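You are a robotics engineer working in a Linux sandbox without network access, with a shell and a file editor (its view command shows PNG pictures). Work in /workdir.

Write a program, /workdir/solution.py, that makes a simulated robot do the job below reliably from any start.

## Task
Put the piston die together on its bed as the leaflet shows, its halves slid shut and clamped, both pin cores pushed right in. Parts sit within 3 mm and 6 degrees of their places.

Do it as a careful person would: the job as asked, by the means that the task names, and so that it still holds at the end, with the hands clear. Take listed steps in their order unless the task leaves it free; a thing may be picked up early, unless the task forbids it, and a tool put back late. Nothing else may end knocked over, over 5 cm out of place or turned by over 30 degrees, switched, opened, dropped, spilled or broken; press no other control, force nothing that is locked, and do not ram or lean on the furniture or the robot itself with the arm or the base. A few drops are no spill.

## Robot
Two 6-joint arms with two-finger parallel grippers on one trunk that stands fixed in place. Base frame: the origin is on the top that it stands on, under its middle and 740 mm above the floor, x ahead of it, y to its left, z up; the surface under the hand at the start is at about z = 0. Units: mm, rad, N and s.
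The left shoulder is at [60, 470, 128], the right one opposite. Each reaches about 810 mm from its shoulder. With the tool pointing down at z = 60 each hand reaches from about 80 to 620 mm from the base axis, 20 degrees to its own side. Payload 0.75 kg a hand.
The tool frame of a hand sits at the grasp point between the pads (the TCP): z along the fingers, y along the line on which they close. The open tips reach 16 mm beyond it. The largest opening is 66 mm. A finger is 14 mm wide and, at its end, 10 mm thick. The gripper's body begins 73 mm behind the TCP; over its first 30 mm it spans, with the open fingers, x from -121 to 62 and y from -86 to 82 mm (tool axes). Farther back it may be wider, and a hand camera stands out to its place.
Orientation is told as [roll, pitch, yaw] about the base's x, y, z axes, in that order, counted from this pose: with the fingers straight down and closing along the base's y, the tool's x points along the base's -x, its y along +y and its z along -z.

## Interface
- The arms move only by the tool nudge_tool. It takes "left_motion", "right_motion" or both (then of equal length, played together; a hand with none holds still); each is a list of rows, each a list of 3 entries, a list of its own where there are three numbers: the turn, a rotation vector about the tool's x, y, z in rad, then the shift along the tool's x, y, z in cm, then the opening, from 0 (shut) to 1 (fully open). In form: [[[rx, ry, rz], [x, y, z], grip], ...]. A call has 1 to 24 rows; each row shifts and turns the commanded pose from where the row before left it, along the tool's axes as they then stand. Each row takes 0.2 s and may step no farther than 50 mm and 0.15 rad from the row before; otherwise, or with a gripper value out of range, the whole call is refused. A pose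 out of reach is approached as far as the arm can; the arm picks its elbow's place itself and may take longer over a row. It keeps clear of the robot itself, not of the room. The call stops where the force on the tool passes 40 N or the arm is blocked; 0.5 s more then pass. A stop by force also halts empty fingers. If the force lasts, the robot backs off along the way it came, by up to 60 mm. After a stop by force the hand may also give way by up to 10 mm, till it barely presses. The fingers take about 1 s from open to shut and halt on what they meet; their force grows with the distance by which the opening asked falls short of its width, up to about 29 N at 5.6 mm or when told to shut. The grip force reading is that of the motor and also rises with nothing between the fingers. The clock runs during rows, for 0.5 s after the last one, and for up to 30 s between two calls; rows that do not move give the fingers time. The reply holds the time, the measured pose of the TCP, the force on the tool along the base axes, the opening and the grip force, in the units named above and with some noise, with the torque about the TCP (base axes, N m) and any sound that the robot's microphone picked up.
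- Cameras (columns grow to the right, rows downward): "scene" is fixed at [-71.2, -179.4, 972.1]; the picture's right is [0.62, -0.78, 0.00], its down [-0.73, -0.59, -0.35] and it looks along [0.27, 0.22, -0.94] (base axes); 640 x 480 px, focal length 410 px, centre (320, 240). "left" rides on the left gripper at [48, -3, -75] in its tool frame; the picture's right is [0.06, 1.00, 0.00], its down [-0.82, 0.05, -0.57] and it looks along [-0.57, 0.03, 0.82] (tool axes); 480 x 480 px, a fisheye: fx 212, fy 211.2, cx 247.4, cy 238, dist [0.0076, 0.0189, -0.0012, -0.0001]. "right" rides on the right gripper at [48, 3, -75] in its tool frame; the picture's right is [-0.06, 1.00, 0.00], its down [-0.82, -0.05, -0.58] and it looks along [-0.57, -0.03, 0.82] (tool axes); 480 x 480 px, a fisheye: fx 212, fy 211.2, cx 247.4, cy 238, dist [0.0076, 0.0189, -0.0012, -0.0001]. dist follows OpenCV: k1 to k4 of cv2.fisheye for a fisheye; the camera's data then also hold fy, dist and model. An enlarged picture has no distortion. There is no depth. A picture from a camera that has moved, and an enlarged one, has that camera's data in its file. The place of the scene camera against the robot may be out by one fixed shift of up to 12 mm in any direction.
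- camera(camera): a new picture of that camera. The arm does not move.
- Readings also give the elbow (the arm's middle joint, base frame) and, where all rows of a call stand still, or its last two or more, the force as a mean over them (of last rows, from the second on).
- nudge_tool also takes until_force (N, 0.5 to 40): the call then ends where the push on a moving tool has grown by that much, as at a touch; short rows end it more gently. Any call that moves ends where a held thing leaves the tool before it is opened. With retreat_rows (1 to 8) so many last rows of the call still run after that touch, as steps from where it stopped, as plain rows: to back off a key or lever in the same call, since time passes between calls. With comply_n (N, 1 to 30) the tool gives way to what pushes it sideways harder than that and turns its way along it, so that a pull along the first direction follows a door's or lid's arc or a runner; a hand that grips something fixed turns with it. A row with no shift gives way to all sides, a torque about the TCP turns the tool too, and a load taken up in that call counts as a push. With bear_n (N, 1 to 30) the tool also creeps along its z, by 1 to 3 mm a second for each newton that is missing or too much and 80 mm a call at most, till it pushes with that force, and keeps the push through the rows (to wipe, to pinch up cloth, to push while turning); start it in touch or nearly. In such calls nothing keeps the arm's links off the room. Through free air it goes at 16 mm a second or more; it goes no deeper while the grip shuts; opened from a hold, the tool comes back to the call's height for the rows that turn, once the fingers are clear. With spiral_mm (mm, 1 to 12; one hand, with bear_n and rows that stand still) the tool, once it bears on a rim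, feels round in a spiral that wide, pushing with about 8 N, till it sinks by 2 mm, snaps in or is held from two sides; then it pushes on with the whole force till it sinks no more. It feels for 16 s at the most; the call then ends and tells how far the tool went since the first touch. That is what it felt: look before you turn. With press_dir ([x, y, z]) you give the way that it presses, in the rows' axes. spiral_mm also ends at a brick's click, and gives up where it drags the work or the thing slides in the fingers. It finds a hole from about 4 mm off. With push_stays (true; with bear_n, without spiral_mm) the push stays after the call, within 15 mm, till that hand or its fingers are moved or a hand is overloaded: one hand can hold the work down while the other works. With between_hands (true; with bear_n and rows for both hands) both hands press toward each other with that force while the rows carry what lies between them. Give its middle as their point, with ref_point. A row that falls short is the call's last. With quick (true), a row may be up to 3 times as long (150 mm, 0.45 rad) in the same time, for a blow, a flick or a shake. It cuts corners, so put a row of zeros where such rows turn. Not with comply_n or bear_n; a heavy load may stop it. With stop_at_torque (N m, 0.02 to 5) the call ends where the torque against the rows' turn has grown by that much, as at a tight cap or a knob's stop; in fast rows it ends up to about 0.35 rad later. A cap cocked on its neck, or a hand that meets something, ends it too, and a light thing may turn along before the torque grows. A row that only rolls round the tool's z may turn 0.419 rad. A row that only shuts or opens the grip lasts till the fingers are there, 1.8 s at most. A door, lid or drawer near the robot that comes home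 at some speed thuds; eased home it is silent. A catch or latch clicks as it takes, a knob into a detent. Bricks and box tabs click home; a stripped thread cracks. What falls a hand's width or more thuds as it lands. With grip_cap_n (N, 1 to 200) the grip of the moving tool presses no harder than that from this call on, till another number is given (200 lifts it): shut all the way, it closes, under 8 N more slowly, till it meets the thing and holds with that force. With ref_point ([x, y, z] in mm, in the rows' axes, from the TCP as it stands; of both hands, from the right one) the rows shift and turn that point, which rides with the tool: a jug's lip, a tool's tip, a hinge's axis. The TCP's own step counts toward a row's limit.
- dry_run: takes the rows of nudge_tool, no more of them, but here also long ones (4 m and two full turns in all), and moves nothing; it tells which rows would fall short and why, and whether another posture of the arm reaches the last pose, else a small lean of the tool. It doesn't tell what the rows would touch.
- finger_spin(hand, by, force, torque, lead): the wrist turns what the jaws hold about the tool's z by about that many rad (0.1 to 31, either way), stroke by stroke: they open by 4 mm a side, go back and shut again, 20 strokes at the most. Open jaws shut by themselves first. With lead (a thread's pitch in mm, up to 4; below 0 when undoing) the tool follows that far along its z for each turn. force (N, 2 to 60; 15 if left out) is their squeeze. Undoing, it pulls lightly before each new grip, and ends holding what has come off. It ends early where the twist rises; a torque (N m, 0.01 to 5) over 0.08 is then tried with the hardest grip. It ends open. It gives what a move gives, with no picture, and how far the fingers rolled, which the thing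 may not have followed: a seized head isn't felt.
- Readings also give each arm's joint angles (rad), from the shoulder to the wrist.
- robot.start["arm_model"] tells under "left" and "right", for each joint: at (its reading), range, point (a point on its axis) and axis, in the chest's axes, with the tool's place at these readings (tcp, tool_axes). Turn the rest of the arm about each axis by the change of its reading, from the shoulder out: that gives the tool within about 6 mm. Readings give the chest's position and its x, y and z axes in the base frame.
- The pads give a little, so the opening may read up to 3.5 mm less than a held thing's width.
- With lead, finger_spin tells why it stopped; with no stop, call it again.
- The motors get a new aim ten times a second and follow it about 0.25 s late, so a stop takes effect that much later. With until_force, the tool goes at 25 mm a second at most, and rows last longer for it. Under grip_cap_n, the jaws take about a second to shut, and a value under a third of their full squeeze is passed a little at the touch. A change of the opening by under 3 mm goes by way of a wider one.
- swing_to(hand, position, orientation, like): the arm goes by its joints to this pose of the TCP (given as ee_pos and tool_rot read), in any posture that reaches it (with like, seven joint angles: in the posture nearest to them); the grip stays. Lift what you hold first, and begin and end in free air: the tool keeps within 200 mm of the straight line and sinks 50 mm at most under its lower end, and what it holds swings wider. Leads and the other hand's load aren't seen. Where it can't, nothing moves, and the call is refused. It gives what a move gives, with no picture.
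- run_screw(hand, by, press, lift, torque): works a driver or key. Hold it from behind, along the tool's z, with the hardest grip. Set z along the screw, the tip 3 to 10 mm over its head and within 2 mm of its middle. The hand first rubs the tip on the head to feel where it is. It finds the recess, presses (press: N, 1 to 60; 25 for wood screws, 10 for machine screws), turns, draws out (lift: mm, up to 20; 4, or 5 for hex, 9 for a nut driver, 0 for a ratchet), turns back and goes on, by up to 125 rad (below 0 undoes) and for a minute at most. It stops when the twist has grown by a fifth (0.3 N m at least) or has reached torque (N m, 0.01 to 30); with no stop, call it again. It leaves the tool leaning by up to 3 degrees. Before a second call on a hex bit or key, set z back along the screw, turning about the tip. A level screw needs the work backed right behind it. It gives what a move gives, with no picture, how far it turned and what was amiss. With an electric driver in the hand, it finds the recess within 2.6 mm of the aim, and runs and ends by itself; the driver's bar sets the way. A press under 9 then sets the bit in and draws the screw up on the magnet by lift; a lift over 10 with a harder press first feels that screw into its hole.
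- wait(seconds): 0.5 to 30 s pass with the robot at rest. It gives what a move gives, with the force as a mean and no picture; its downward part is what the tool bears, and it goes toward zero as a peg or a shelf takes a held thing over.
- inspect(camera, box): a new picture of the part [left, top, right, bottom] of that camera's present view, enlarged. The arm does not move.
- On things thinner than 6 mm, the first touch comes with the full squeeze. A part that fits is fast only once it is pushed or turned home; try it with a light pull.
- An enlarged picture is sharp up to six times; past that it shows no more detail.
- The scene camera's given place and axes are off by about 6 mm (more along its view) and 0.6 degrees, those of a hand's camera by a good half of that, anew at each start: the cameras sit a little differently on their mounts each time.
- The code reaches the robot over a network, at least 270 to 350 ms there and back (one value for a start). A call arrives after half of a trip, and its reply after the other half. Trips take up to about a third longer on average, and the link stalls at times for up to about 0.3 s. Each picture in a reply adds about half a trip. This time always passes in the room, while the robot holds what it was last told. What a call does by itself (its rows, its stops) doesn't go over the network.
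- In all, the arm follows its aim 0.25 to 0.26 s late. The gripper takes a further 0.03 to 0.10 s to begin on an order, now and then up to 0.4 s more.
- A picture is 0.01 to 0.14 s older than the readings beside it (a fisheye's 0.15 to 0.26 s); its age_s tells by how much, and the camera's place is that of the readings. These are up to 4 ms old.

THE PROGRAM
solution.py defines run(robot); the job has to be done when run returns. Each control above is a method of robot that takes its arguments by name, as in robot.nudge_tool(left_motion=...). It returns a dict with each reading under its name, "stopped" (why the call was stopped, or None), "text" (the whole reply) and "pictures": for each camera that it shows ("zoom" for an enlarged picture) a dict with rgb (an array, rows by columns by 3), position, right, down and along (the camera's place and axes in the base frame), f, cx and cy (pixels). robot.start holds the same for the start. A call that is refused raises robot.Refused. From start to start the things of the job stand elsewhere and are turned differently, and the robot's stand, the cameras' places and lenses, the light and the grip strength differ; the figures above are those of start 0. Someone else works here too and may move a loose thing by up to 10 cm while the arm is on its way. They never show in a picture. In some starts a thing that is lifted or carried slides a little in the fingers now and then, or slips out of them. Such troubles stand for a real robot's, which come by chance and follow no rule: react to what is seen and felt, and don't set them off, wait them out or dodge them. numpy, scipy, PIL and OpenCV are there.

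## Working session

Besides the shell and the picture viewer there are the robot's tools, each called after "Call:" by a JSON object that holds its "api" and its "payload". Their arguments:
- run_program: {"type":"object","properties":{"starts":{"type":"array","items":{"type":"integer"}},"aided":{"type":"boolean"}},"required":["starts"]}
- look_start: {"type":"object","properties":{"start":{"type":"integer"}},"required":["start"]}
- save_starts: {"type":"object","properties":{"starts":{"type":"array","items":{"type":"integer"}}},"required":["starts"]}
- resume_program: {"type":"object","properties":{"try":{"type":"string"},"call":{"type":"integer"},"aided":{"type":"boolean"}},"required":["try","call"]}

Start 0 reads:
t: 0.0
left_ee_pos: [287.0, 27.6, 264.0]
left_tool_rot: [0.016, 0.007, -0.007]
left_contact_force: [0.8, -1.5, 1.1]
left_wrist_torque: [0.07, 0.05, 0.01]
left_finger_gap: 65.9
left_grasp_force: 0.0
left_joint angles: [1.096, 0.682, 0.0, 0.401, 0.0, 2.075, 1.089]
left_elbow: [169.1, 258.2, 324.6]
right_ee_pos: [336.5, -321.9, 247.0]
right_tool_rot: [-0.007, 0.01, 0.002]
right_contact_force: [0.4, 0.0, 0.8]
right_wrist_torque: [-0.02, 0.0, -0.03]
right_finger_gap: 66.1
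right_grasp_force: 0.0
right_joint angles: [0.492, -0.141, 0.0, 1.67, 0.0, 1.627, 0.49]
right_elbow: [78.1, -462.1, 432.3]
chest position: [0.1, -0.1, 128.1]
chest axes: [[1.0, -0.0002, 0.0], [0.0002, 1.0, 0.0], [0.0, 0.0, 1.0]]
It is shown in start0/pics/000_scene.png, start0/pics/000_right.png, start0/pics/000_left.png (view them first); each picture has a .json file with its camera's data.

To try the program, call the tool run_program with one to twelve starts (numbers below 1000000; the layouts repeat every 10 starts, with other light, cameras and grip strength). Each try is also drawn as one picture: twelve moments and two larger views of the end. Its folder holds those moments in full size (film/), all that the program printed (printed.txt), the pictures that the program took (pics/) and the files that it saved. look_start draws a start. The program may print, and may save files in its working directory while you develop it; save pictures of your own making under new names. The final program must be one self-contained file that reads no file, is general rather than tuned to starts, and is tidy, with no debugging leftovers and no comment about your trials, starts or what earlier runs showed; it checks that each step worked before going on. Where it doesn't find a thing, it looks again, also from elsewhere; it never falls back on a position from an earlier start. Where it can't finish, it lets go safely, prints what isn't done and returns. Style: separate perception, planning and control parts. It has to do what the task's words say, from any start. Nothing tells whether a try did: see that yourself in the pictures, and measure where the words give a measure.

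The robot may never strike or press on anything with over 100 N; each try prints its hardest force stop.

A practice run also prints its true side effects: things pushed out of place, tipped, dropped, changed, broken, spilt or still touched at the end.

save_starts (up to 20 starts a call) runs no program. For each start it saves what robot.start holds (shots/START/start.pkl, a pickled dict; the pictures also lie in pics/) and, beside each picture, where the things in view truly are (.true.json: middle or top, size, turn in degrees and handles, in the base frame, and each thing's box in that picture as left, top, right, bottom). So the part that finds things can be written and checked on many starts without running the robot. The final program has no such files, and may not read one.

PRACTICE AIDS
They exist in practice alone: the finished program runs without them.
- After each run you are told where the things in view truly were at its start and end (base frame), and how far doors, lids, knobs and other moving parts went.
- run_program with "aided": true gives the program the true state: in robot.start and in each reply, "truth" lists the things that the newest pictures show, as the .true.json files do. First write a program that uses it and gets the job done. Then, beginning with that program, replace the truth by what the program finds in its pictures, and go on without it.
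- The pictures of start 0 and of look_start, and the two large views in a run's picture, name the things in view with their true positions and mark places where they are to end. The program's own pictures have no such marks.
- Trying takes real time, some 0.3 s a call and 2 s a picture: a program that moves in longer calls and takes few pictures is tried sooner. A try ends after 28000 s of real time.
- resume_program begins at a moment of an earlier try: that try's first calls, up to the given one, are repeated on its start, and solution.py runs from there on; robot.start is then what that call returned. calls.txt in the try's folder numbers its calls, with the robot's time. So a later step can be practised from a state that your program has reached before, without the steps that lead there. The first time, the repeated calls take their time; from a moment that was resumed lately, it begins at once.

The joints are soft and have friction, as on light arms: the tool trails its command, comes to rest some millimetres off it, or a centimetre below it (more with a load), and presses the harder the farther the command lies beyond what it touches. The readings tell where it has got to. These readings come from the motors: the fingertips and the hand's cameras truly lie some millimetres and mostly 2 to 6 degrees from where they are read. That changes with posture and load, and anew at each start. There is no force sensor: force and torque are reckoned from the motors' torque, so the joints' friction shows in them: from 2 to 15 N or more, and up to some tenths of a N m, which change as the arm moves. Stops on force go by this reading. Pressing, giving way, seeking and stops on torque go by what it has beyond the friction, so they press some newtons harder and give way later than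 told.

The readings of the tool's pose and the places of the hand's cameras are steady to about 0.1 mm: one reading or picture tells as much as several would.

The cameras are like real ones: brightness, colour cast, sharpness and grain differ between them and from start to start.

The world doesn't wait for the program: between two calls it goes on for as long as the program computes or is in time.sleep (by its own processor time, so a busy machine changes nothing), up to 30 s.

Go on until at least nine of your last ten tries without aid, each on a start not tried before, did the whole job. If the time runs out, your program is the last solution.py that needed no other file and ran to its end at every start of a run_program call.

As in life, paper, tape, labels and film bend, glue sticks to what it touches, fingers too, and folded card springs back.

```bash
cd /workdir; ls -laR . | head -50; for f in start0/pics/*.json; do echo $f; cat $f; echo; done; nproc; free -g; python3 -V
```

```text
.:
total 16
drwxr-xr-x  4 agent agent 4096 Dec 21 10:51 .
drwxr-xr-x 22 root  root  4096 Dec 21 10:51 ..
drwxr-xr-x  2 agent agent 4096 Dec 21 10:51 pics
drwxr-xr-x  3 agent agent 4096 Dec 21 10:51 start0

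./pics:
total 8
drwxr-xr-x 2 agent agent 4096 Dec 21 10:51 .
drwxr-xr-x 4 agent agent 4096 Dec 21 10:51 ..

./start0:
total 12
drwxr-xr-x 3 agent agent 4096 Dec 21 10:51 .
drwxr-xr-x 4 agent agent 4096 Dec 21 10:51 ..
drwxr-xr-x 2 agent agent 4096 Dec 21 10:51 pics

./start0/pics:
total 1036
drwxr-xr-x 2 agent agent   4096 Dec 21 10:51 .
drwxr-xr-x 3 agent agent   4096 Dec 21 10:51 ..
-rw-r--r-- 1 agent agent    271 Jan  1  1970 000_left.json
-rw-r--r-- 1 agent agent 291436 Jan  1  1970 000_left.png
-rw-r--r-- 1 agent agent    273 Jan  1  1970 000_right.json
-rw-r--r-- 1 agent agent 274478 Jan  1  1970 000_right.png
-rw-r--r-- 1 agent agent    194 Jan  1  1970 000_scene.json
-rw-r--r-- 1 agent agent 463403 Jan  1  1970 000_scene.png
start0/pics/000_left.json
{"position": [239.1, 23.4, 338.0], "right": [-0.0526, 0.9985, 0.0177], "down": [0.8218, 0.0331, 0.5688], "along": [0.5673, 0.0446, -0.8223], "f": 212.0, "cx": 247.4, "cy": 238.0, "fy": 211.2, "dist": [0.0076, 0.0189, -0.0012, -0.0001], "model": "fisheye", "age_s": 0.225}
start0/pics/000_right.json
{"position": [289.2, -318.1, 321.9], "right": [0.0591, 0.9982, -0.0051], "down": [0.823, -0.0459, 0.5662], "along": [0.565, -0.0377, -0.8243], "f": 212.0, "cx": 247.4, "cy": 238.0, "fy": 211.2, "dist": [0.0076, 0.0189, -0.0012, -0.0001], "model": "fisheye", "age_s": 0.192}
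start0/pics/000_scene.json
{"position": [-71.2, -179.4, 972.1], "right": [0.6245, -0.781, 0.0], "down": [-0.7318, -0.5852, -0.3492], "along": [0.2727, 0.2181, -0.937], "f": 410.0, "cx": 320.0, "cy": 240.0, "age_s": 0.036}
2
               total        used        free      shared  buff/cache   available
Mem:               3           0           3           0           0           3
Swap:              0           0           0
Python 3.13.15
```

View /workdir/start0/pics/000_scene.png

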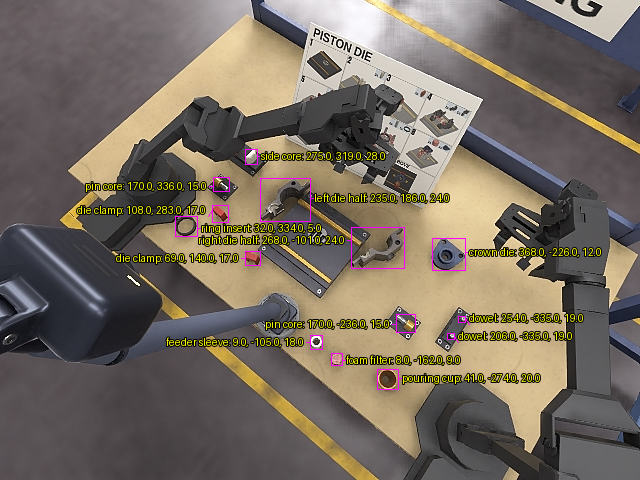

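View /workdir/start0/pics/000_right.png

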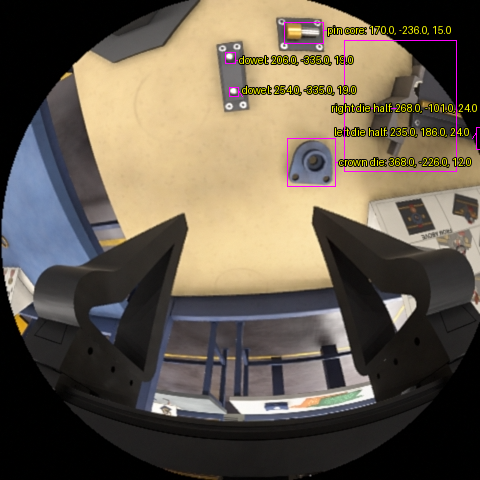

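View /workdir/start0/pics/000_left.png

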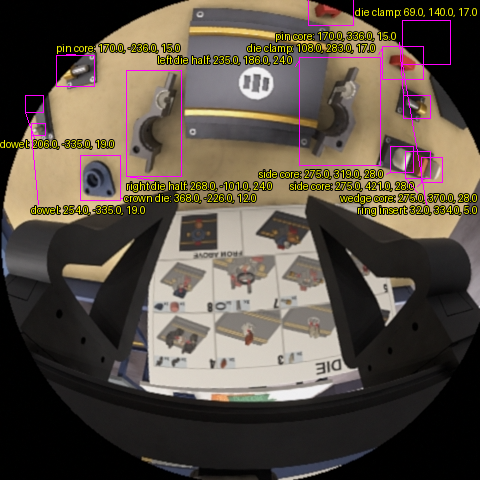

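Call:
{"api": "save_starts", "payload": {"starts": [0,1,2,3,4,5,6,7,8,9,10,11,12,13,14,15,16,17,18,19]}}

```text
shots/0: start.pkl, pics/000_scene.true.json, pics/000_right.true.json, pics/000_left.true.json
shots/1: start.pkl, pics/000_scene.true.json, pics/000_right.true.json, pics/000_left.true.json
shots/2: start.pkl, pics/000_scene.true.json, pics/000_right.true.json, pics/000_left.true.json
shots/3: start.pkl, pics/000_scene.true.json, pics/000_right.true.json, pics/000_left.true.json
shots/4: start.pkl, pics/000_scene.true.json, pics/000_right.true.json, pics/000_left.true.json
shots/5: start.pkl, pics/000_scene.true.json, pics/000_right.true.json, pics/000_left.true.json
shots/6: start.pkl, pics/000_scene.true.json, pics/000_right.true.json, pics/000_left.true.json
shots/7: start.pkl, pics/000_scene.true.json, pics/000_right.true.json, pics/000_left.true.json
shots/8: start.pkl, pics/000_scene.true.json, pics/000_right.true.json, pics/000_left.true.json
shots/9: start.pkl, pics/000_scene.true.json, pics/000_right.true.json, pics/000_left.true.json
shots/10: start.pkl, pics/000_scene.true.json, pics/000_right.true.json, pics/000_left.true.json
shots/11: start.pkl, pics/000_scene.true.json, pics/000_right.true.json, pics/000_left.true.json
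shots/12: start.pkl, pics/000_scene.true.json, pics/000_right.true.json, pics/000_left.true.json
shots/13: start.pkl, pics/000_scene.true.json, pics/000_right.true.json, pics/000_left.true.json
shots/14: start.pkl, pics/000_scene.true.json, pics/000_right.true.json, pics/000_left.true.json
shots/15: start.pkl, pics/000_scene.true.json, pics/000_right.true.json, pics/000_left.true.json
shots/16: start.pkl, pics/000_scene.true.json, pics/000_right.true.json, pics/000_left.true.json
shots/17: start.pkl, pics/000_scene.true.json, pics/000_right.true.json, pics/000_left.true.json
shots/18: start.pkl, pics/000_scene.true.json, pics/000_right.true.json, pics/000_left.true.json
shots/19: start.pkl, pics/000_scene.true.json, pics/000_right.true.json, pics/000_left.true.json
```

Call:
{"api": "look_start", "payload": {"start": 1}}

```text
t: 0.0
left_ee_pos: [397.0, 469.3, 295.9]
left_tool_rot: [0.001, 0.014, 0.0]
left_contact_force: [-0.6, 1.4, -0.1]
left_wrist_torque: [0.03, -0.01, 0.02]
left_finger_gap: 66.1
left_grasp_force: 0.0
left_joint angles: [0.002, -0.042, 0.0, 1.393, -0.002, 1.805, 0.002]
left_elbow: [107.0, 467.9, 428.8]
right_ee_pos: [380.6, -405.7, 301.7]
right_tool_rot: [-0.004, 0.014, 0.003]
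right_contact_force: [-0.5, 0.5, 0.7]
right_wrist_torque: [0.01, -0.01, 0.01]
right_finger_gap: 65.9
right_grasp_force: 0.0
right_joint angles: [0.199, -0.072, 0.0, 1.407, -0.002, 1.82, 0.195]
right_elbow: [97.7, -462.1, 431.6]
chest position: [0.1, -0.1, 128.0]
chest axes: [[1.0, -0.0002, 0.0], [0.0002, 1.0, 0.0], [0.0, 0.0, 1.0]]
pictures: runs/002_start1/pics/000_scene.png, runs/002_start1/pics/000_right.png, runs/002_start1/pics/000_left.png
```

View /workdir/runs/002_start1/pics/000_scene.png

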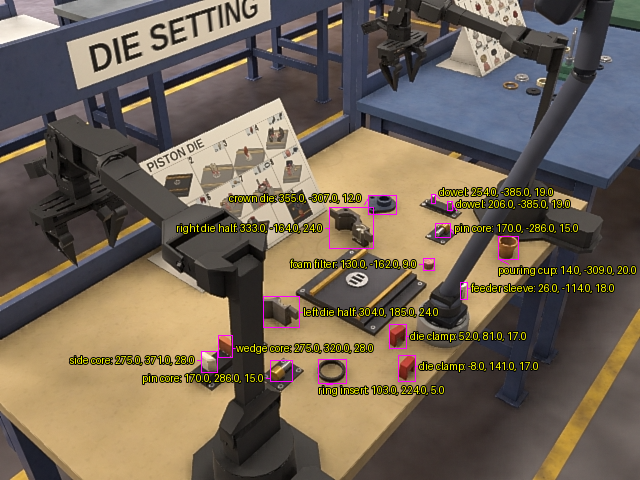

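```bash
cd /workdir; cat shots/1/pics/000_scene.true.json; echo; ls shots/1 shots/1/pics; python3 -c "
import pickle
s=pickle.load(open('shots/1/start.pkl','rb'))
for k,v in s.items():
    if k=='pictures':
        for c,p in v.items(): print(c,{a:(b if a!='rgb' else b.shape) for a,b in p.items()})
    else: print(k,repr(v))
"; pip list 2>/dev/null
```

```text
{"time_s": 0.0, "things": [{"name": "side core", "centre": [275.0, 371.0, 28.0], "size": [11.0, 36.0, 46.0], "yaw": 90.0, "tilt": 0, "foot_top_z": [5.0, 51.0], "box": [201, 351, 217, 372]}, {"name": "side core", "centre": [275.0, 269.0, 28.0], "size": [11.0, 36.0, 46.0], "yaw": -90.0, "tilt": 0, "foot_top_z": [5.0, 51.0]}, {"name": "wedge core", "centre": [275.0, 320.0, 28.0], "size": [12.0, 38.0, 46.0], "yaw": -90.0, "tilt": 0, "foot_top_z": [5.0, 51.0], "box": [218, 335, 232, 357]}, {"name": "left die half", "centre": [304.0, 185.0, 24.0], "size": [44.0, 150.0, 48.0], "yaw": -96.0, "tilt": 0, "foot_top_z": [0.0, 48.0], "box": [263, 296, 299, 327]}, {"name": "die clamp", "centre": [52.0, 81.0, 17.0], "size": [30.0, 16.0, 34.0], "yaw": -101.0, "tilt": 0, "foot_top_z": [0.0, 34.0], "box": [389, 324, 406, 348]}, {"name": "pin core", "centre": [170.0, 286.0, 15.0], "size": [22.0, 22.0, 44.0], "yaw": 0.0, "tilt": 90, "foot_top_z": [4.0, 26.0], "box": [270, 360, 292, 381]}, {"name": "dowel", "centre": [206.0, -385.0, 19.0], "size": [10.0, 10.0, 30.0], "yaw": -90.0, "tilt": 0, "foot_top_z": [4.0, 34.0], "box": [447, 201, 452, 210]}, {"name": "right die half", "centre": [333.0, -164.0, 24.0], "size": [44.0, 150.0, 48.0], "yaw": -102.0, "tilt": 0, "foot_top_z": [0.0, 48.0], "box": [329, 207, 373, 248]}, {"name": "die clamp", "centre": [-8.0, 141.0, 17.0], "size": [30.0, 16.0, 34.0], "yaw": -90.0, "tilt": 0, "foot_top_z":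 [0.0, 34.0], "box": [398, 355, 415, 381]}, {"name": "pin core", "centre": [170.0, -286.0, 15.0], "size": [22.0, 22.0, 44.0], "yaw": 180.0, "tilt": 90, "foot_top_z": [4.0, 26.0], "box": [435, 223, 450, 237]}, {"name": "dowel", "centre": [254.0, -385.0, 19.0], "size": [10.0, 10.0, 30.0], "yaw": -90.0, "tilt": 0, "foot_top_z": [4.0, 34.0], "box": [431, 194, 435, 203]}, {"name": "ring insert", "centre": [103.0, 224.0, 5.0], "size": [52.0, 52.0, 10.0], "yaw": -122.0, "tilt": 0, "foot_top_z": [0.0, 10.0], "box": [318, 359, 346, 383]}, {"name": "crown die", "centre": [355.0, -307.0, 12.0], "size": [73.0, 70.0, 24.0], "yaw": -54.0, "tilt": 0, "foot_top_z": [0.0, 24.0], "box": [368, 195, 396, 214]}, {"name": "feeder sleeve", "centre": [26.0, -114.0, 18.0], "size": [26.0, 26.0, 36.0], "yaw": -111.0, "tilt": 0, "foot_top_z": [0.0, 36.0], "box": [460, 282, 467, 299]}, {"name": "foam filter", "centre": [130.0, -162.0, 9.0], "size": [24.0, 24.0, 17.0], "yaw": -69.0, "tilt": 0, "foot_top_z": [0.0, 17.0], "box": [423, 258, 434, 270]}, {"name": "pouring cup", "centre": [14.0, -309.0, 20.0], "size": [42.0, 42.0, 40.0], "yaw": -88.0, "tilt": 0, "foot_top_z": [0.0, 40.0], "box": [498, 236, 518, 259]}]}
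shots/1:
pics
start.pkl

shots/1/pics:
000_left.json
000_left.png
000_left.true.json
000_right.json
000_right.png
000_right.true.json
000_scene.json
000_scene.png
000_scene.true.json
stopped None
text 't: 0.0\nleft_ee_pos: [397.0, 469.3, 295.9]\nleft_tool_rot: [0.001, 0.014, 0.0]\nleft_contact_force: [-0.6, 1.4, -0.1]\nleft_wrist_torque: [0.03, -0.01, 0.02]\nleft_finger_gap: 66.1\nleft_grasp_force: 0.0\nleft_joint angles: [0.002, -0.042, 0.0, 1.393, -0.002, 1.805, 0.002]\nleft_elbow: [107.0, 467.9, 428.8]\nright_ee_pos: [380.6, -405.7, 301.7]\nright_tool_rot: [-0.004, 0.014, 0.003]\nright_contact_force: [-0.5, 0.5, 0.7]\nright_wrist_torque: [0.01, -0.01, 0.01]\nright_finger_gap: 65.9\nright_grasp_force: 0.0\nright_joint angles: [0.199, -0.072, 0.0, 1.407, -0.002, 1.82, 0.195]\nright_elbow: [97.7, -462.1, 431.6]\nchest position: [0.1, -0.1, 128.0]\nchest axes: [[1.0, -0.0002, 0.0], [0.0002, 1.0, 0.0], [0.0, 0.0, 1.0]]'
t 0.0
left_ee_pos [397.0, 469.3, 295.9]
left_tool_rot [0.001, 0.014, 0.0]
left_contact_force [-0.6, 1.4, -0.1]
left_wrist_torque [0.03, -0.01, 0.02]
left_finger_gap 66.1
left_grasp_force 0.0
left_joint angles [0.002, -0.042, 0.0, 1.393, -0.002, 1.805, 0.002]
left_elbow [107.0, 467.9, 428.8]
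right_ee_pos [380.6, -405.7, 301.7]
right_tool_rot [-0.004, 0.014, 0.003]
right_contact_force [-0.5, 0.5, 0.7]
right_wrist_torque [0.01, -0.01, 0.01]
right_finger_gap 65.9
right_grasp_force 0.0
right_joint angles [0.199, -0.072, 0.0, 1.407, -0.002, 1.82, 0.195]
right_elbow [97.7, -462.1, 431.6]
chest position [0.1, -0.1, 128.0]
chest axes [[1.0, -0.0002, 0.0], [0.0002, 1.0, 0.0], [0.0, 0.0, 1.0]]
scene {'position': array([-428.6,  893.9,  906.3]), 'right': array([-0.7795, -0.6264,  0.    ]), 'down': array([-0.3581,  0.4456, -0.8205]), 'along': array([ 0.5139, -0.6396, -0.5717]), 'f': 659.4, 'cx': 320.0, 'cy': 240.0, 'age_s': 0.034, 'rgb': (480, 640, 3)}
right {'position': array([ 332.9, -403. ,  376.8]), 'right': array([ 0.0559,  0.9984, -0.0046]), 'down': array([ 0.8249, -0.0435,  0.5636]), 'along': array([ 0.5624, -0.0353, -0.8261]), 'f': 212.0, 'cx': 247.4, 'cy': 238.0, 'fy': 211.2, 'dist': array([ 0.0076,  0.0189, -0.0012, -0.0001]), 'model': 'fisheye', 'age_s': 0.172, 'rgb': (480, 480, 3)}
left {'position': array([350.9, 466.4, 370.2]), 'right': array([-0.0606,  0.9981,  0.0024]), 'down': array([0.8252, 0.0487, 0.5627]), 'along': array([ 0.5616,  0.0361, -0.8266]), 'f': 212.0, 'cx': 247.4, 'cy': 238.0, 'fy': 211.2, 'dist': array([ 0.0076,  0.0189, -0.0012, -0.0001]), 'model': 'fisheye', 'age_s': 0.195, 'rgb': (480, 480, 3)}
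arm_model {'left': {'at': [0.00244, -0.04206, 0.0, 1.39312, -0.00122, 1.80537, 0.0014], 'range': [[-3.05433, 3.05433], [-1.81514, 1.22173], [0.0, 0.0], [0.03491, 3.10669], [-3.05433, 3.05433], [-1.8326, 2.19911], [-3.05433, 3.05433]], 'point': [[60.0, 470.0, -48.0], [60.0, 470.0, 0.0], [60.0, 470.0, 0.0], [106.9, 469.9, 302.3], [302.1, 469.4, 345.9], [399.7, 469.2, 367.6], [398.1, 469.3, 262.9]], 'axis': [[0.0, 0.0, -1.0], [0.0024, 1.0, 0.0], [0.0, 0.0, 0.0], [0.0024, 1.0, 0.0], [-0.976, 0.0023, -0.2179], [0.0021, 1.0, 0.0011], [0.0148, -0.0012, 0.9999]], 'slides': [False, False, False, False, False, False, False], 'tcp': [396.8, 469.4, 167.9], 'tool_axes': [[-0.9999, 0.0, 0.014], [0.0, 1.0, 0.0012], [-0.014, 0.0012, -0.9999]]}, 'right': {'at': [0.19932, -0.07103, 0.0, 1.40726, -0.0014, 1.82003, 0.19495], 'range': [[-3.05433, 3.05433], [-1.81514, 1.22173], [0.0, 0.0], [0.03491, 3.10669], [-3.05433, 3.05433], [-1.8326, 2.19911], [-3.05433, 3.05433]], 'point': [[60.0, -470.0, -48.0], [60.0, -470.0, 0.0], [60.0, -470.0, 0.0], [97.3, -462.5, 303.5], [288.0, -423.9, 350.0], [383.4, -404.7, 373.2], [381.9, -405.1, 268.5]], 'axis': [[0.0, 0.0, 1.0], [-0.1981, 0.9802, 0.0], [0.0, 0.0, 0.0], [-0.1981, 0.9802, 0.0], [0.9534, 0.1926, 0.2324], [-0.1977, 0.9803, -0.0014], [-0.0141, -0.0043, -0.9999]], 'slides': [False, False, False, False, False, False, False], 'tcp': [380.6, -405.5, 173.5], 'tool_axes': [[-0.9999, -0.0032, 0.0133], [-0.0033, 1.0, -0.0042], [-0.0133, -0.0043, -0.9999]]}}
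```

```bash
cd /workdir; mkdir -p tmp; python3 -c "
import pickle,json,numpy as np
from PIL import Image
for g in range(5):
    ims=[pickle.load(open(f'shots/{i}/start.pkl','rb'))['pictures']['scene']['rgb'] for i in range(g*4,g*4+4)]
    Image.fromarray(np.vstack([np.hstack(ims[:2]),np.hstack(ims[2:])])).save(f'tmp/m{g}.png')
for i in range(20):
    s=pickle.load(open(f'shots/{i}/start.pkl','rb'))
    print(i,s['left_ee_pos'],s['right_ee_pos'],s['pictures']['scene']['position'],s['pictures']['scene']['f'],s['chest position'])
for i in range(11):
    t=json.load(open(f'shots/{i}/pics/000_scene.true.json'))
    print('---',i)
    for th in t['things']: print('  ',th['name'],th['centre'],th['yaw'],th['size'],{k:v for k,v in th.items() if k not in ('name','centre','yaw','size','box','foot_top_z')})
"; python3 -c "
import numpy,scipy,cv2,PIL;print(numpy.__version__,scipy.__version__,cv2.__version__,PIL.__version__)"; python3 -c "help('modules')" 2>/dev/null | tail -80; which gcc g++ cc
```

```text
0 [287.0, 27.6, 264.0] [336.5, -321.9, 247.0] [ -71.2 -179.4  972.1] 410.0 [0.1, -0.1, 128.1]
1 [397.0, 469.3, 295.9] [380.6, -405.7, 301.7] [-428.6  893.9  906.3] 659.4 [0.1, -0.1, 128.0]
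2 [345.9, 67.6, 217.9] [318.4, -271.3, 297.8] [-280.2 -549.9  607.2] 524.9 [-0.0, 0.0, 128.0]
3 [350.0, 42.9, 217.6] [278.8, -216.2, 297.8] [-198.  -623.8  600.1] 601.7 [0.0, 0.1, 127.9]
4 [349.6, 40.5, 216.8] [311.8, -277.5, 269.9] [ -24.1  180.7 1036.5] 533.0 [0.0, 0.0, 128.0]
5 [288.1, 10.4, 217.3] [328.7, -351.4, 269.2] [ -478.6 -1031.9  1240.4] 659.4 [0.1, -0.1, 127.9]
6 [349.9, 48.6, 217.6] [323.4, -264.7, 274.4] [-172.6  431.2 1308.3] 659.4 [0.0, 0.0, 128.1]
7 [395.3, 469.7, 203.3] [288.4, -395.5, 320.9] [-242.6  457.3  890.2] 535.0 [-0.0, 0.0, 128.0]
8 [395.1, 470.5, 203.3] [309.7, -346.9, 322.0] [ -80.5  116.4 1079.3] 485.2 [-0.1, 0.0, 128.1]
9 [288.3, -0.7, 217.4] [332.7, -324.9, 259.3] [-106.8  216.8  978.4] 529.7 [-0.1, 0.1, 127.9]
10 [350.5, 37.0, 217.4] [306.4, -284.4, 270.7] [-176.  -390.1  832. ] 442.8 [0.0, 0.1, 128.2]
11 [396.4, 469.1, 279.7] [294.0, -339.7, 285.6] [-104.7  201.7 1043.2] 532.5 [-0.0, 0.1, 127.9]
12 [350.8, 36.4, 217.7] [337.5, -245.9, 241.7] [ -65.8  190.9 1006.9] 521.2 [0.1, -0.1, 128.0]
13 [349.3, 47.7, 217.5] [358.0, -277.3, 263.3] [-222.4 -544.2  688.8] 592.9 [-0.1, 0.1, 128.0]
14 [350.1, 38.8, 217.2] [290.1, -201.3, 275.4] [-153.   355.9 1336. ] 659.4 [0.0, -0.1, 127.9]
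15 [397.0, 469.5, 290.0] [355.6, -349.9, 296.2] [-155.1 -158.6 1036. ] 471.1 [-0.0, -0.0, 128.1]
16 [343.4, 80.0, 218.4] [269.4, -229.5, 323.9] [-100.7   54.9 1021.6] 532.4 [-0.1, 0.1, 128.1]
17 [396.5, 469.7, 255.6] [324.8, -456.0, 262.4] [-136.   201.9 1055.7] 533.3 [-0.1, 0.0, 128.1]
18 [396.1, 470.5, 264.7] [298.9, -399.0, 270.4] [ -75.3 -181.6 1071.6] 433.0 [-0.1, -0.1, 127.9]
19 [395.1, 469.3, 203.0] [321.4, -365.4, 332.7] [ -85.2  156.6 1057.4] 526.6 [0.0, -0.1, 128.1]
--- 0
   side core [275.0, 421.0, 28.0] 90.0 [11.0, 36.0, 46.0] {'tilt': 0}
   side core [275.0, 319.0, 28.0] -90.0 [11.0, 36.0, 46.0] {'tilt': 0}
   wedge core [275.0, 370.0, 28.0] -90.0 [12.0, 38.0, 46.0] {'tilt': 0}
   left die half [235.0, 186.0, 24.0] -103.0 [44.0, 150.0, 48.0] {'tilt': 0}
   die clamp [69.0, 140.0, 17.0] -73.0 [30.0, 16.0, 34.0] {'tilt': 0}
   pin core [170.0, 336.0, 15.0] 0.0 [22.0, 22.0, 44.0] {'tilt': 90}
   dowel [206.0, -335.0, 19.0] -90.0 [10.0, 10.0, 30.0] {'tilt': 0}
   right die half [268.0, -101.0, 24.0] -106.0 [44.0, 150.0, 48.0] {'tilt': 0}
   die clamp [108.0, 283.0, 17.0] -94.0 [30.0, 16.0, 34.0] {'tilt': 0}
   pin core [170.0, -236.0, 15.0] 180.0 [22.0, 22.0, 44.0] {'tilt': 90}
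   dowel [254.0, -335.0, 19.0] -90.0 [10.0, 10.0, 30.0] {'tilt': 0}
   ring insert [32.0, 334.0, 5.0] -81.0 [52.0, 52.0, 10.0] {'tilt': 0}
   crown die [368.0, -226.0, 12.0] -96.0 [73.0, 70.0, 24.0] {'tilt': 0}
   feeder sleeve [9.0, -105.0, 18.0] -66.0 [26.0, 26.0, 36.0] {'tilt': 0}
   foam filter [8.0, -162.0, 9.0] -98.0 [24.0, 24.0, 17.0] {'tilt': 0}
   pouring cup [41.0, -274.0, 20.0] -121.0 [42.0, 42.0, 40.0] {'tilt': 0}
--- 1
   side core [275.0, 371.0, 28.0] 90.0 [11.0, 36.0, 46.0] {'tilt': 0}
   side core [275.0, 269.0, 28.0] -90.0 [11.0, 36.0, 46.0] {'tilt': 0}
   wedge core [275.0, 320.0, 28.0] -90.0 [12.0, 38.0, 46.0] {'tilt': 0}
   left die half [304.0, 185.0, 24.0] -96.0 [44.0, 150.0, 48.0] {'tilt': 0}
   die clamp [52.0, 81.0, 17.0] -101.0 [30.0, 16.0, 34.0] {'tilt': 0}
   pin core [170.0, 286.0, 15.0] 0.0 [22.0, 22.0, 44.0] {'tilt': 90}
   dowel [206.0, -385.0, 19.0] -90.0 [10.0, 10.0, 30.0] {'tilt': 0}
   right die half [333.0, -164.0, 24.0] -102.0 [44.0, 150.0, 48.0] {'tilt': 0}
   die clamp [-8.0, 141.0, 17.0] -90.0 [30.0, 16.0, 34.0] {'tilt': 0}
   pin core [170.0, -286.0, 15.0] 180.0 [22.0, 22.0, 44.0] {'tilt': 90}
   dowel [254.0, -385.0, 19.0] -90.0 [10.0, 10.0, 30.0] {'tilt': 0}
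   ring insert [103.0, 224.0, 5.0] -122.0 [52.0, 52.0, 10.0] {'tilt': 0}
   crown die [355.0, -307.0, 12.0] -54.0 [73.0, 70.0, 24.0] {'tilt': 0}
   feeder sleeve [26.0, -114.0, 18.0] -111.0 [26.0, 26.0, 36.0] {'tilt': 0}
   foam filter [130.0, -162.0, 9.0] -69.0 [24.0, 24.0, 17.0] {'tilt': 0}
   pouring cup [14.0, -309.0, 20.0] -88.0 [42.0, 42.0, 40.0] {'tilt': 0}
--- 2
   side core [275.0, 421.0, 28.0] 90.0 [11.0, 36.0, 46.0] {'tilt': 0}
   side core [275.0, 319.0, 28.0] -90.0 [11.0, 36.0, 46.0] {'tilt': 0}
   wedge core [275.0, 370.0, 28.0] -90.0 [12.0, 38.0, 46.0] {'tilt': 0}
   left die half [237.0, 210.0, 24.0] -60.0 [44.0, 150.0, 48.0] {'tilt': 0}
   die clamp [85.0, 176.0, 17.0] -121.0 [30.0, 16.0, 34.0] {'tilt': 0}
   pin core [170.0, 336.0, 15.0] 0.0 [22.0, 22.0, 44.0] {'tilt': 90}
   dowel [206.0, -335.0, 19.0] -90.0 [10.0, 10.0, 30.0] {'tilt': 0}
   right die half [295.0, -109.0, 24.0] -82.0 [44.0, 150.0, 48.0] {'tilt': 0}
   die clamp [132.0, 187.0, 17.0] -113.0 [30.0, 16.0, 34.0] {'tilt': 0}
   pin core [170.0, -236.0, 15.0] 180.0 [22.0, 22.0, 44.0] {'tilt': 90}
   dowel [254.0, -335.0, 19.0] -90.0 [10.0, 10.0, 30.0] {'tilt': 0}
   ring insert [27.0, 300.0, 5.0] -85.0 [52.0, 52.0, 10.0] {'tilt': 0}
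   crown die [336.0, -219.0, 12.0] -74.0 [73.0, 70.0, 24.0] {'tilt': 0}
   feeder sleeve [37.0, -109.0, 18.0] -129.0 [26.0, 26.0, 36.0] {'tilt': 0}
   foam filter [1.0, -161.0, 9.0] -112.0 [24.0, 24.0, 17.0] {'tilt': 0}
   pouring cup [0.0, -291.0, 20.0] -122.0 [42.0, 42.0, 40.0] {'tilt': 0}
--- 3
   side core [275.0, 421.0, 28.0] 90.0 [11.0, 36.0, 46.0] {'tilt': 0}
   side core [275.0, 319.0, 28.0] -90.0 [11.0, 36.0, 46.0] {'tilt': 0}
   wedge core [275.0, 370.0, 28.0] -90.0 [12.0, 38.0, 46.0] {'tilt': 0}
   left die half [300.0, 192.0, 24.0] -117.0 [44.0, 150.0, 48.0] {'tilt': 0}
   die clamp [183.0, 204.0, 17.0] -98.0 [30.0, 16.0, 34.0] {'tilt': 0}
   pin core [170.0, 336.0, 15.0] 0.0 [22.0, 22.0, 44.0] {'tilt': 90}
   dowel [206.0, -335.0, 19.0] -90.0 [10.0, 10.0, 30.0] {'tilt': 0}
   right die half [219.0, -113.0, 24.0] -57.0 [44.0, 150.0, 48.0] {'tilt': 0}
   die clamp [1.0, 219.0, 17.0] -116.0 [30.0, 16.0, 34.0] {'tilt': 0}
   pin core [170.0, -236.0, 15.0] 180.0 [22.0, 22.0, 44.0] {'tilt': 90}
   dowel [254.0, -335.0, 19.0] -90.0 [10.0, 10.0, 30.0] {'tilt': 0}
   ring insert [121.0, 260.0, 5.0] -54.0 [52.0, 52.0, 10.0] {'tilt': 0}
   crown die [340.0, -249.0, 12.0] -66.0 [73.0, 70.0, 24.0] {'tilt': 0}
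   feeder sleeve [49.0, -140.0, 18.0] -63.0 [26.0, 26.0, 36.0] {'tilt': 0}
   foam filter [99.0, -180.0, 9.0] -80.0 [24.0, 24.0, 17.0] {'tilt': 0}
   pouring cup [92.0, -257.0, 20.0] -66.0 [42.0, 42.0, 40.0] {'tilt': 0}
--- 4
   side core [275.0, 421.0, 28.0] 90.0 [11.0, 36.0, 46.0] {'tilt': 0}
   side core [275.0, 319.0, 28.0] -90.0 [11.0, 36.0, 46.0] {'tilt': 0}
   wedge core [275.0, 370.0, 28.0] -90.0 [12.0, 38.0, 46.0] {'tilt': 0}
   left die half [184.0, 198.0, 24.0] -86.0 [44.0, 150.0, 48.0] {'tilt': 0}
   die clamp [132.0, 258.0, 17.0] -57.0 [30.0, 16.0, 34.0] {'tilt': 0}
   pin core [170.0, 336.0, 15.0] 0.0 [22.0, 22.0, 44.0] {'tilt': 90}
   dowel [206.0, -335.0, 19.0] -90.0 [10.0, 10.0, 30.0] {'tilt': 0}
   right die half [240.0, -150.0, 24.0] -82.0 [44.0, 150.0, 48.0] {'tilt': 0}
   die clamp [71.0, 179.0, 17.0] -84.0 [30.0, 16.0, 34.0] {'tilt': 0}
   pin core [170.0, -236.0, 15.0] 180.0 [22.0, 22.0, 44.0] {'tilt': 90}
   dowel [254.0, -335.0, 19.0] -90.0 [10.0, 10.0, 30.0] {'tilt': 0}
   ring insert [45.0, 342.0, 5.0] -74.0 [52.0, 52.0, 10.0] {'tilt': 0}
   crown die [346.0, -245.0, 12.0] -113.0 [73.0, 70.0, 24.0] {'tilt': 0}
   feeder sleeve [78.0, -85.0, 18.0] -119.0 [26.0, 26.0, 36.0] {'tilt': 0}
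   foam filter [64.0, -156.0, 9.0] -86.0 [24.0, 24.0, 17.0] {'tilt': 0}
   pouring cup [17.0, -271.0, 20.0] -117.0 [42.0, 42.0, 40.0] {'tilt': 0}
--- 5
   side core [275.0, 371.0, 28.0] 90.0 [11.0, 36.0, 46.0] {'tilt': 0}
   side core [275.0, 269.0, 28.0] -90.0 [11.0, 36.0, 46.0] {'tilt': 0}
   wedge core [275.0, 320.0, 28.0] -90.0 [12.0, 38.0, 46.0] {'tilt': 0}
   left die half [334.0, 167.0, 24.0] -106.0 [44.0, 150.0, 48.0] {'tilt': 0}
   die clamp [123.0, 200.0, 17.0] -56.0 [30.0, 16.0, 34.0] {'tilt': 0}
   pin core [170.0, 286.0, 15.0] 0.0 [22.0, 22.0, 44.0] {'tilt': 90}
   dowel [206.0, -385.0, 19.0] -90.0 [10.0, 10.0, 30.0] {'tilt': 0}
   right die half [205.0, -201.0, 24.0] -97.0 [44.0, 150.0, 48.0] {'tilt': 0}
   die clamp [129.0, 146.0, 17.0] -63.0 [30.0, 16.0, 34.0] {'tilt': 0}
   pin core [170.0, -286.0, 15.0] 180.0 [22.0, 22.0, 44.0] {'tilt': 90}
   dowel [254.0, -385.0, 19.0] -90.0 [10.0, 10.0, 30.0] {'tilt': 0}
   ring insert [20.0, 279.0, 5.0] -76.0 [52.0, 52.0, 10.0] {'tilt': 0}
   crown die [340.0, -246.0, 12.0] -91.0 [73.0, 70.0, 24.0] {'tilt': 0}
   feeder sleeve [45.0, -88.0, 18.0] -59.0 [26.0, 26.0, 36.0] {'tilt': 0}
   foam filter [37.0, -261.0, 9.0] -91.0 [24.0, 24.0, 17.0] {'tilt': 0}
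   pouring cup [95.0, -292.0, 20.0] -86.0 [42.0, 42.0, 40.0] {'tilt': 0}
--- 6
   side core [275.0, 421.0, 28.0] 90.0 [11.0, 36.0, 46.0] {'tilt': 0}
   side core [275.0, 319.0, 28.0] -90.0 [11.0, 36.0, 46.0] {'tilt': 0}
   wedge core [275.0, 370.0, 28.0] -90.0 [12.0, 38.0, 46.0] {'tilt': 0}
   left die half [169.0, 210.0, 24.0] -117.0 [44.0, 150.0, 48.0] {'tilt': 0}
   die clamp [81.0, 109.0, 17.0] -116.0 [30.0, 16.0, 34.0] {'tilt': 0}
   pin core [170.0, 336.0, 15.0] 0.0 [22.0, 22.0, 44.0] {'tilt': 90}
   dowel [206.0, -335.0, 19.0] -90.0 [10.0, 10.0, 30.0] {'tilt': 0}
   right die half [193.0, -116.0, 24.0] -51.0 [44.0, 150.0, 48.0] {'tilt': 0}
   die clamp [12.0, 235.0, 17.0] -93.0 [30.0, 16.0, 34.0] {'tilt': 0}
   pin core [170.0, -236.0, 15.0] 180.0 [22.0, 22.0, 44.0] {'tilt': 90}
   dowel [254.0, -335.0, 19.0] -90.0 [10.0, 10.0, 30.0] {'tilt': 0}
   ring insert [67.0, 321.0, 5.0] -58.0 [52.0, 52.0, 10.0] {'tilt': 0}
   crown die [357.0, -198.0, 12.0] -107.0 [73.0, 70.0, 24.0] {'tilt': 0}
   feeder sleeve [57.0, -68.0, 18.0] -106.0 [26.0, 26.0, 36.0] {'tilt': 0}
   foam filter [59.0, -183.0, 9.0] -72.0 [24.0, 24.0, 17.0] {'tilt': 0}
   pouring cup [96.0, -291.0, 20.0] -110.0 [42.0, 42.0, 40.0] {'tilt': 0}
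--- 7
   side core [275.0, 321.0, 28.0] 90.0 [11.0, 36.0, 46.0] {'tilt': 0}
   side core [275.0, 219.0, 28.0] -90.0 [11.0, 36.0, 46.0] {'tilt': 0}
   wedge core [275.0, 270.0, 28.0] -90.0 [12.0, 38.0, 46.0] {'tilt': 0}
   left die half [324.0, 135.0, 24.0] -102.0 [44.0, 150.0, 48.0] {'tilt': 0}
   die clamp [34.0, 119.0, 17.0] -114.0 [30.0, 16.0, 34.0] {'tilt': 0}
   pin core [170.0, 236.0, 15.0] 0.0 [22.0, 22.0, 44.0] {'tilt': 90}
   dowel [206.0, -435.0, 19.0] -90.0 [10.0, 10.0, 30.0] {'tilt': 0}
   right die half [338.0, -133.0, 24.0] -129.0 [44.0, 150.0, 48.0] {'tilt': 0}
   die clamp [142.0, 152.0, 17.0] -88.0 [30.0, 16.0, 34.0] {'tilt': 0}
   pin core [170.0, -336.0, 15.0] 180.0 [22.0, 22.0, 44.0] {'tilt': 90}
   dowel [254.0, -435.0, 19.0] -90.0 [10.0, 10.0, 30.0] {'tilt': 0}
   ring insert [44.0, 246.0, 5.0] -100.0 [52.0, 52.0, 10.0] {'tilt': 0}
   crown die [358.0, -320.0, 12.0] -61.0 [73.0, 70.0, 24.0] {'tilt': 0}
   feeder sleeve [-13.0, -93.0, 18.0] -66.0 [26.0, 26.0, 36.0] {'tilt': 0}
   foam filter [140.0, -176.0, 9.0] -122.0 [24.0, 24.0, 17.0] {'tilt': 0}
   pouring cup [12.0, -313.0, 20.0] -96.0 [42.0, 42.0, 40.0] {'tilt': 0}
--- 8
   side core [275.0, 321.0, 28.0] 90.0 [11.0, 36.0, 46.0] {'tilt': 0}
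   side core [275.0, 219.0, 28.0] -90.0 [11.0, 36.0, 46.0] {'tilt': 0}
   wedge core [275.0, 270.0, 28.0] -90.0 [12.0, 38.0, 46.0] {'tilt': 0}
   left die half [294.0, 112.0, 24.0] -114.0 [44.0, 150.0, 48.0] {'tilt': 0}
   die clamp [153.0, 97.0, 17.0] -103.0 [30.0, 16.0, 34.0] {'tilt': 0}
   pin core [170.0, 236.0, 15.0] 0.0 [22.0, 22.0, 44.0] {'tilt': 90}
   dowel [206.0, -435.0, 19.0] -90.0 [10.0, 10.0, 30.0] {'tilt': 0}
   right die half [307.0, -226.0, 24.0] -85.0 [44.0, 150.0, 48.0] {'tilt': 0}
   die clamp [66.0, 196.0, 17.0] -78.0 [30.0, 16.0, 34.0] {'tilt': 0}
   pin core [170.0, -336.0, 15.0] 180.0 [22.0, 22.0, 44.0] {'tilt': 90}
   dowel [254.0, -435.0, 19.0] -90.0 [10.0, 10.0, 30.0] {'tilt': 0}
   ring insert [54.0, 287.0, 5.0] -64.0 [52.0, 52.0, 10.0] {'tilt': 0}
   crown die [268.0, -312.0, 12.0] -89.0 [73.0, 70.0, 24.0] {'tilt': 0}
   feeder sleeve [116.0, -161.0, 18.0] -113.0 [26.0, 26.0, 36.0] {'tilt': 0}
   foam filter [-1.0, -204.0, 9.0] -109.0 [24.0, 24.0, 17.0] {'tilt': 0}
   pouring cup [159.0, -253.0, 20.0] -99.0 [42.0, 42.0, 40.0] {'tilt': 0}
--- 9
   side core [275.0, 371.0, 28.0] 90.0 [11.0, 36.0, 46.0] {'tilt': 0}
   side core [275.0, 269.0, 28.0] -90.0 [11.0, 36.0, 46.0] {'tilt': 0}
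   wedge core [275.0, 320.0, 28.0] -90.0 [12.0, 38.0, 46.0] {'tilt': 0}
   left die half [181.0, 186.0, 24.0] -81.0 [44.0, 150.0, 48.0] {'tilt': 0}
   die clamp [11.0, 130.0, 17.0] -71.0 [30.0, 16.0, 34.0] {'tilt': 0}
   pin core [170.0, 286.0, 15.0] 0.0 [22.0, 22.0, 44.0] {'tilt': 90}
   dowel [206.0, -385.0, 19.0] -90.0 [10.0, 10.0, 30.0] {'tilt': 0}
   right die half [211.0, -169.0, 24.0] -81.0 [44.0, 150.0, 48.0] {'tilt': 0}
   die clamp [89.0, 276.0, 17.0] -67.0 [30.0, 16.0, 34.0] {'tilt': 0}
   pin core [170.0, -286.0, 15.0] 180.0 [22.0, 22.0, 44.0] {'tilt': 90}
   dowel [254.0, -385.0, 19.0] -90.0 [10.0, 10.0, 30.0] {'tilt': 0}
   ring insert [14.0, 276.0, 5.0] -119.0 [52.0, 52.0, 10.0] {'tilt': 0}
   crown die [316.0, -291.0, 12.0] -115.0 [73.0, 70.0, 24.0] {'tilt': 0}
   feeder sleeve [70.0, -37.0, 18.0] -101.0 [26.0, 26.0, 36.0] {'tilt': 0}
   foam filter [75.0, -228.0, 9.0] -90.0 [24.0, 24.0, 17.0] {'tilt': 0}
   pouring cup [11.0, -238.0, 20.0] -77.0 [42.0, 42.0, 40.0] {'tilt': 0}
--- 10
   side core [275.0, 421.0, 28.0] 90.0 [11.0, 36.0, 46.0] {'tilt': 0}
   side core [275.0, 319.0, 28.0] -90.0 [11.0, 36.0, 46.0] {'tilt': 0}
   wedge core [275.0, 370.0, 28.0] -90.0 [12.0, 38.0, 46.0] {'tilt': 0}
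   left die half [235.0, 186.0, 24.0] -103.0 [44.0, 150.0, 48.0] {'tilt': 0}
   die clamp [69.0, 140.0, 17.0] -73.0 [30.0, 16.0, 34.0] {'tilt': 0}
   pin core [170.0, 336.0, 15.0] 0.0 [22.0, 22.0, 44.0] {'tilt': 90}
   dowel [206.0, -335.0, 19.0] -90.0 [10.0, 10.0, 30.0] {'tilt': 0}
   right die half [268.0, -101.0, 24.0] -106.0 [44.0, 150.0, 48.0] {'tilt': 0}
   die clamp [108.0, 283.0, 17.0] -94.0 [30.0, 16.0, 34.0] {'tilt': 0}
   pin core [170.0, -236.0, 15.0] 180.0 [22.0, 22.0, 44.0] {'tilt': 90}
   dowel [254.0, -335.0, 19.0] -90.0 [10.0, 10.0, 30.0] {'tilt': 0}
   ring insert [32.0, 334.0, 5.0] -81.0 [52.0, 52.0, 10.0] {'tilt': 0}
   crown die [368.0, -226.0, 12.0] -96.0 [73.0, 70.0, 24.0] {'tilt': 0}
   feeder sleeve [9.0, -105.0, 18.0] -66.0 [26.0, 26.0, 36.0] {'tilt': 0}
   foam filter [8.0, -162.0, 9.0] -98.0 [24.0, 24.0, 17.0] {'tilt': 0}
   pouring cup [41.0, -274.0, 20.0] -121.0 [42.0, 42.0, 40.0] {'tilt': 0}
2.3.5 1.16.1 4.12.0 12.3.0
__future__          _string             fileinput           resource
__hello__           _strptime           fnmatch             rlcompleter
__phello__          _struct             fractions           robot_link
_abc                _suggestions        fsspec              runpy
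_aix_support        _symtable           ftplib              sched
_android_support    _sysconfig          functools           scipy
_apple_support      _sysconfigdata__linux_x86_64-linux-gnu gc                  secrets
_ast                _testbuffer         genericpath         select
_asyncio            _testcapi           getopt              selectors
_bisect             _testclinic         getpass             shelve
_blake2             _testclinic_limited gettext             shlex
_bz2                _testexternalinspection glfw                shutil
_codecs             _testimportmultiple glob                signal
_codecs_cn          _testinternalcapi   graphlib            site
_codecs_hk          _testlimitedcapi    grp                 smtplib
_codecs_iso2022     _testmultiphase     gzip                socket
_codecs_jp          _testsinglephase    hashlib             socketserver
_codecs_kr          _thread             heapq               sqlite3
_codecs_tw          _threading_local    hmac                sre_compile
_collections        _tokenize           html                sre_constants
_collections_abc    _tracemalloc        http                sre_parse
_colorize           _typing             idlelib             ssl
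_compat_pickle      _uuid               imaplib             stat
_compression        _warnings           importlib           statistics
_contextvars        _weakref            importlib_resources string
_csv                _weakrefset         inspect             stringprep
_ctypes             _xxtestfuzz         io                  struct
_ctypes_test        _zoneinfo           ipaddress           subprocess
_curses             abc                 itertools           symtable
_curses_panel       absl                json                sys
_datetime           antigravity         keyword             sysconfig
_dbm                argparse            linecache           syslog
_decimal            array               locale              tabnanny
_elementtree        ast                 logging             tarfile
_functools          asyncio             lzma                tempfile
_gdbm               atexit              mailbox             termios
_hashlib            base64              marshal             test
_heapq              bdb                 math                textwrap
_imp                binascii            mimetypes           this
_interpchannels     bisect              mmap                threading
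_interpqueues       builtins            modulefinder        time
_interpreters       bz2                 mujoco              timeit
_io                 cProfile            multiprocessing     tkinter
_ios_support        calendar            netrc               token
_json               cmath               ntpath              tokenize
_locale             cmd                 nturl2path          tomllib
_lsprof             code                numbers             trace
_lzma               codecs              numpy               traceback
_markupbase         codeop              opcode              tracemalloc
_md5                collections         operator            tty
_multibytecodec     colorsys            optparse            turtle
_multiprocessing    compileall          os                  turtledemo
_opcode             concurrent          pathlib             types
_opcode_metadata    configparser        pdb                 typing
_operator           contextlib          pickle              typing_extensions
_osx_support        contextvars         pickletools         unicodedata
_pickle             copy                pkgutil             unittest
_posixshmem         copyreg             platform            urllib
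_posixsubprocess    csv                 plistlib            uuid
_py_abc             ctypes              poplib              venv
_pydatetime         curses              posix               warnings
_pydecimal          cv2                 posixpath           wave
_pyio               dataclasses         pprint              weakref
_pylong             datetime            profile             webbrowser
_pyrepl             dbm                 pstats              wsgiref
_queue              decimal             pty                 xml
_random             difflib             pwd                 xmlrpc
_sha1               dis                 py_compile          xxlimited
_sha2               doctest             pyclbr              xxlimited_35
_sha3               email               pydoc               xxsubtype
_signal             encodings           pydoc_data          zipapp
_sitebuiltins       ensurepip           pyexpat             zipfile
_socket             enum                queue               zipimport
_sqlite3            errno               quopri              zipp
_sre                etils               random              zlib
_ssl                faulthandler        re                  zoneinfo

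Enter any module name to get more help.  Or, type "modules spam" to search
for modules whose name or summary contain the string "spam".
which: no gcc in (/usr/local/sbin:/usr/local/bin:/usr/sbin:/usr/bin:/sbin:/bin)
which: no g++ in (/usr/local/sbin:/usr/local/bin:/usr/sbin:/usr/bin:/sbin:/bin)
which: no cc in (/usr/local/sbin:/usr/local/bin:/usr/sbin:/usr/bin:/sbin:/bin)
```

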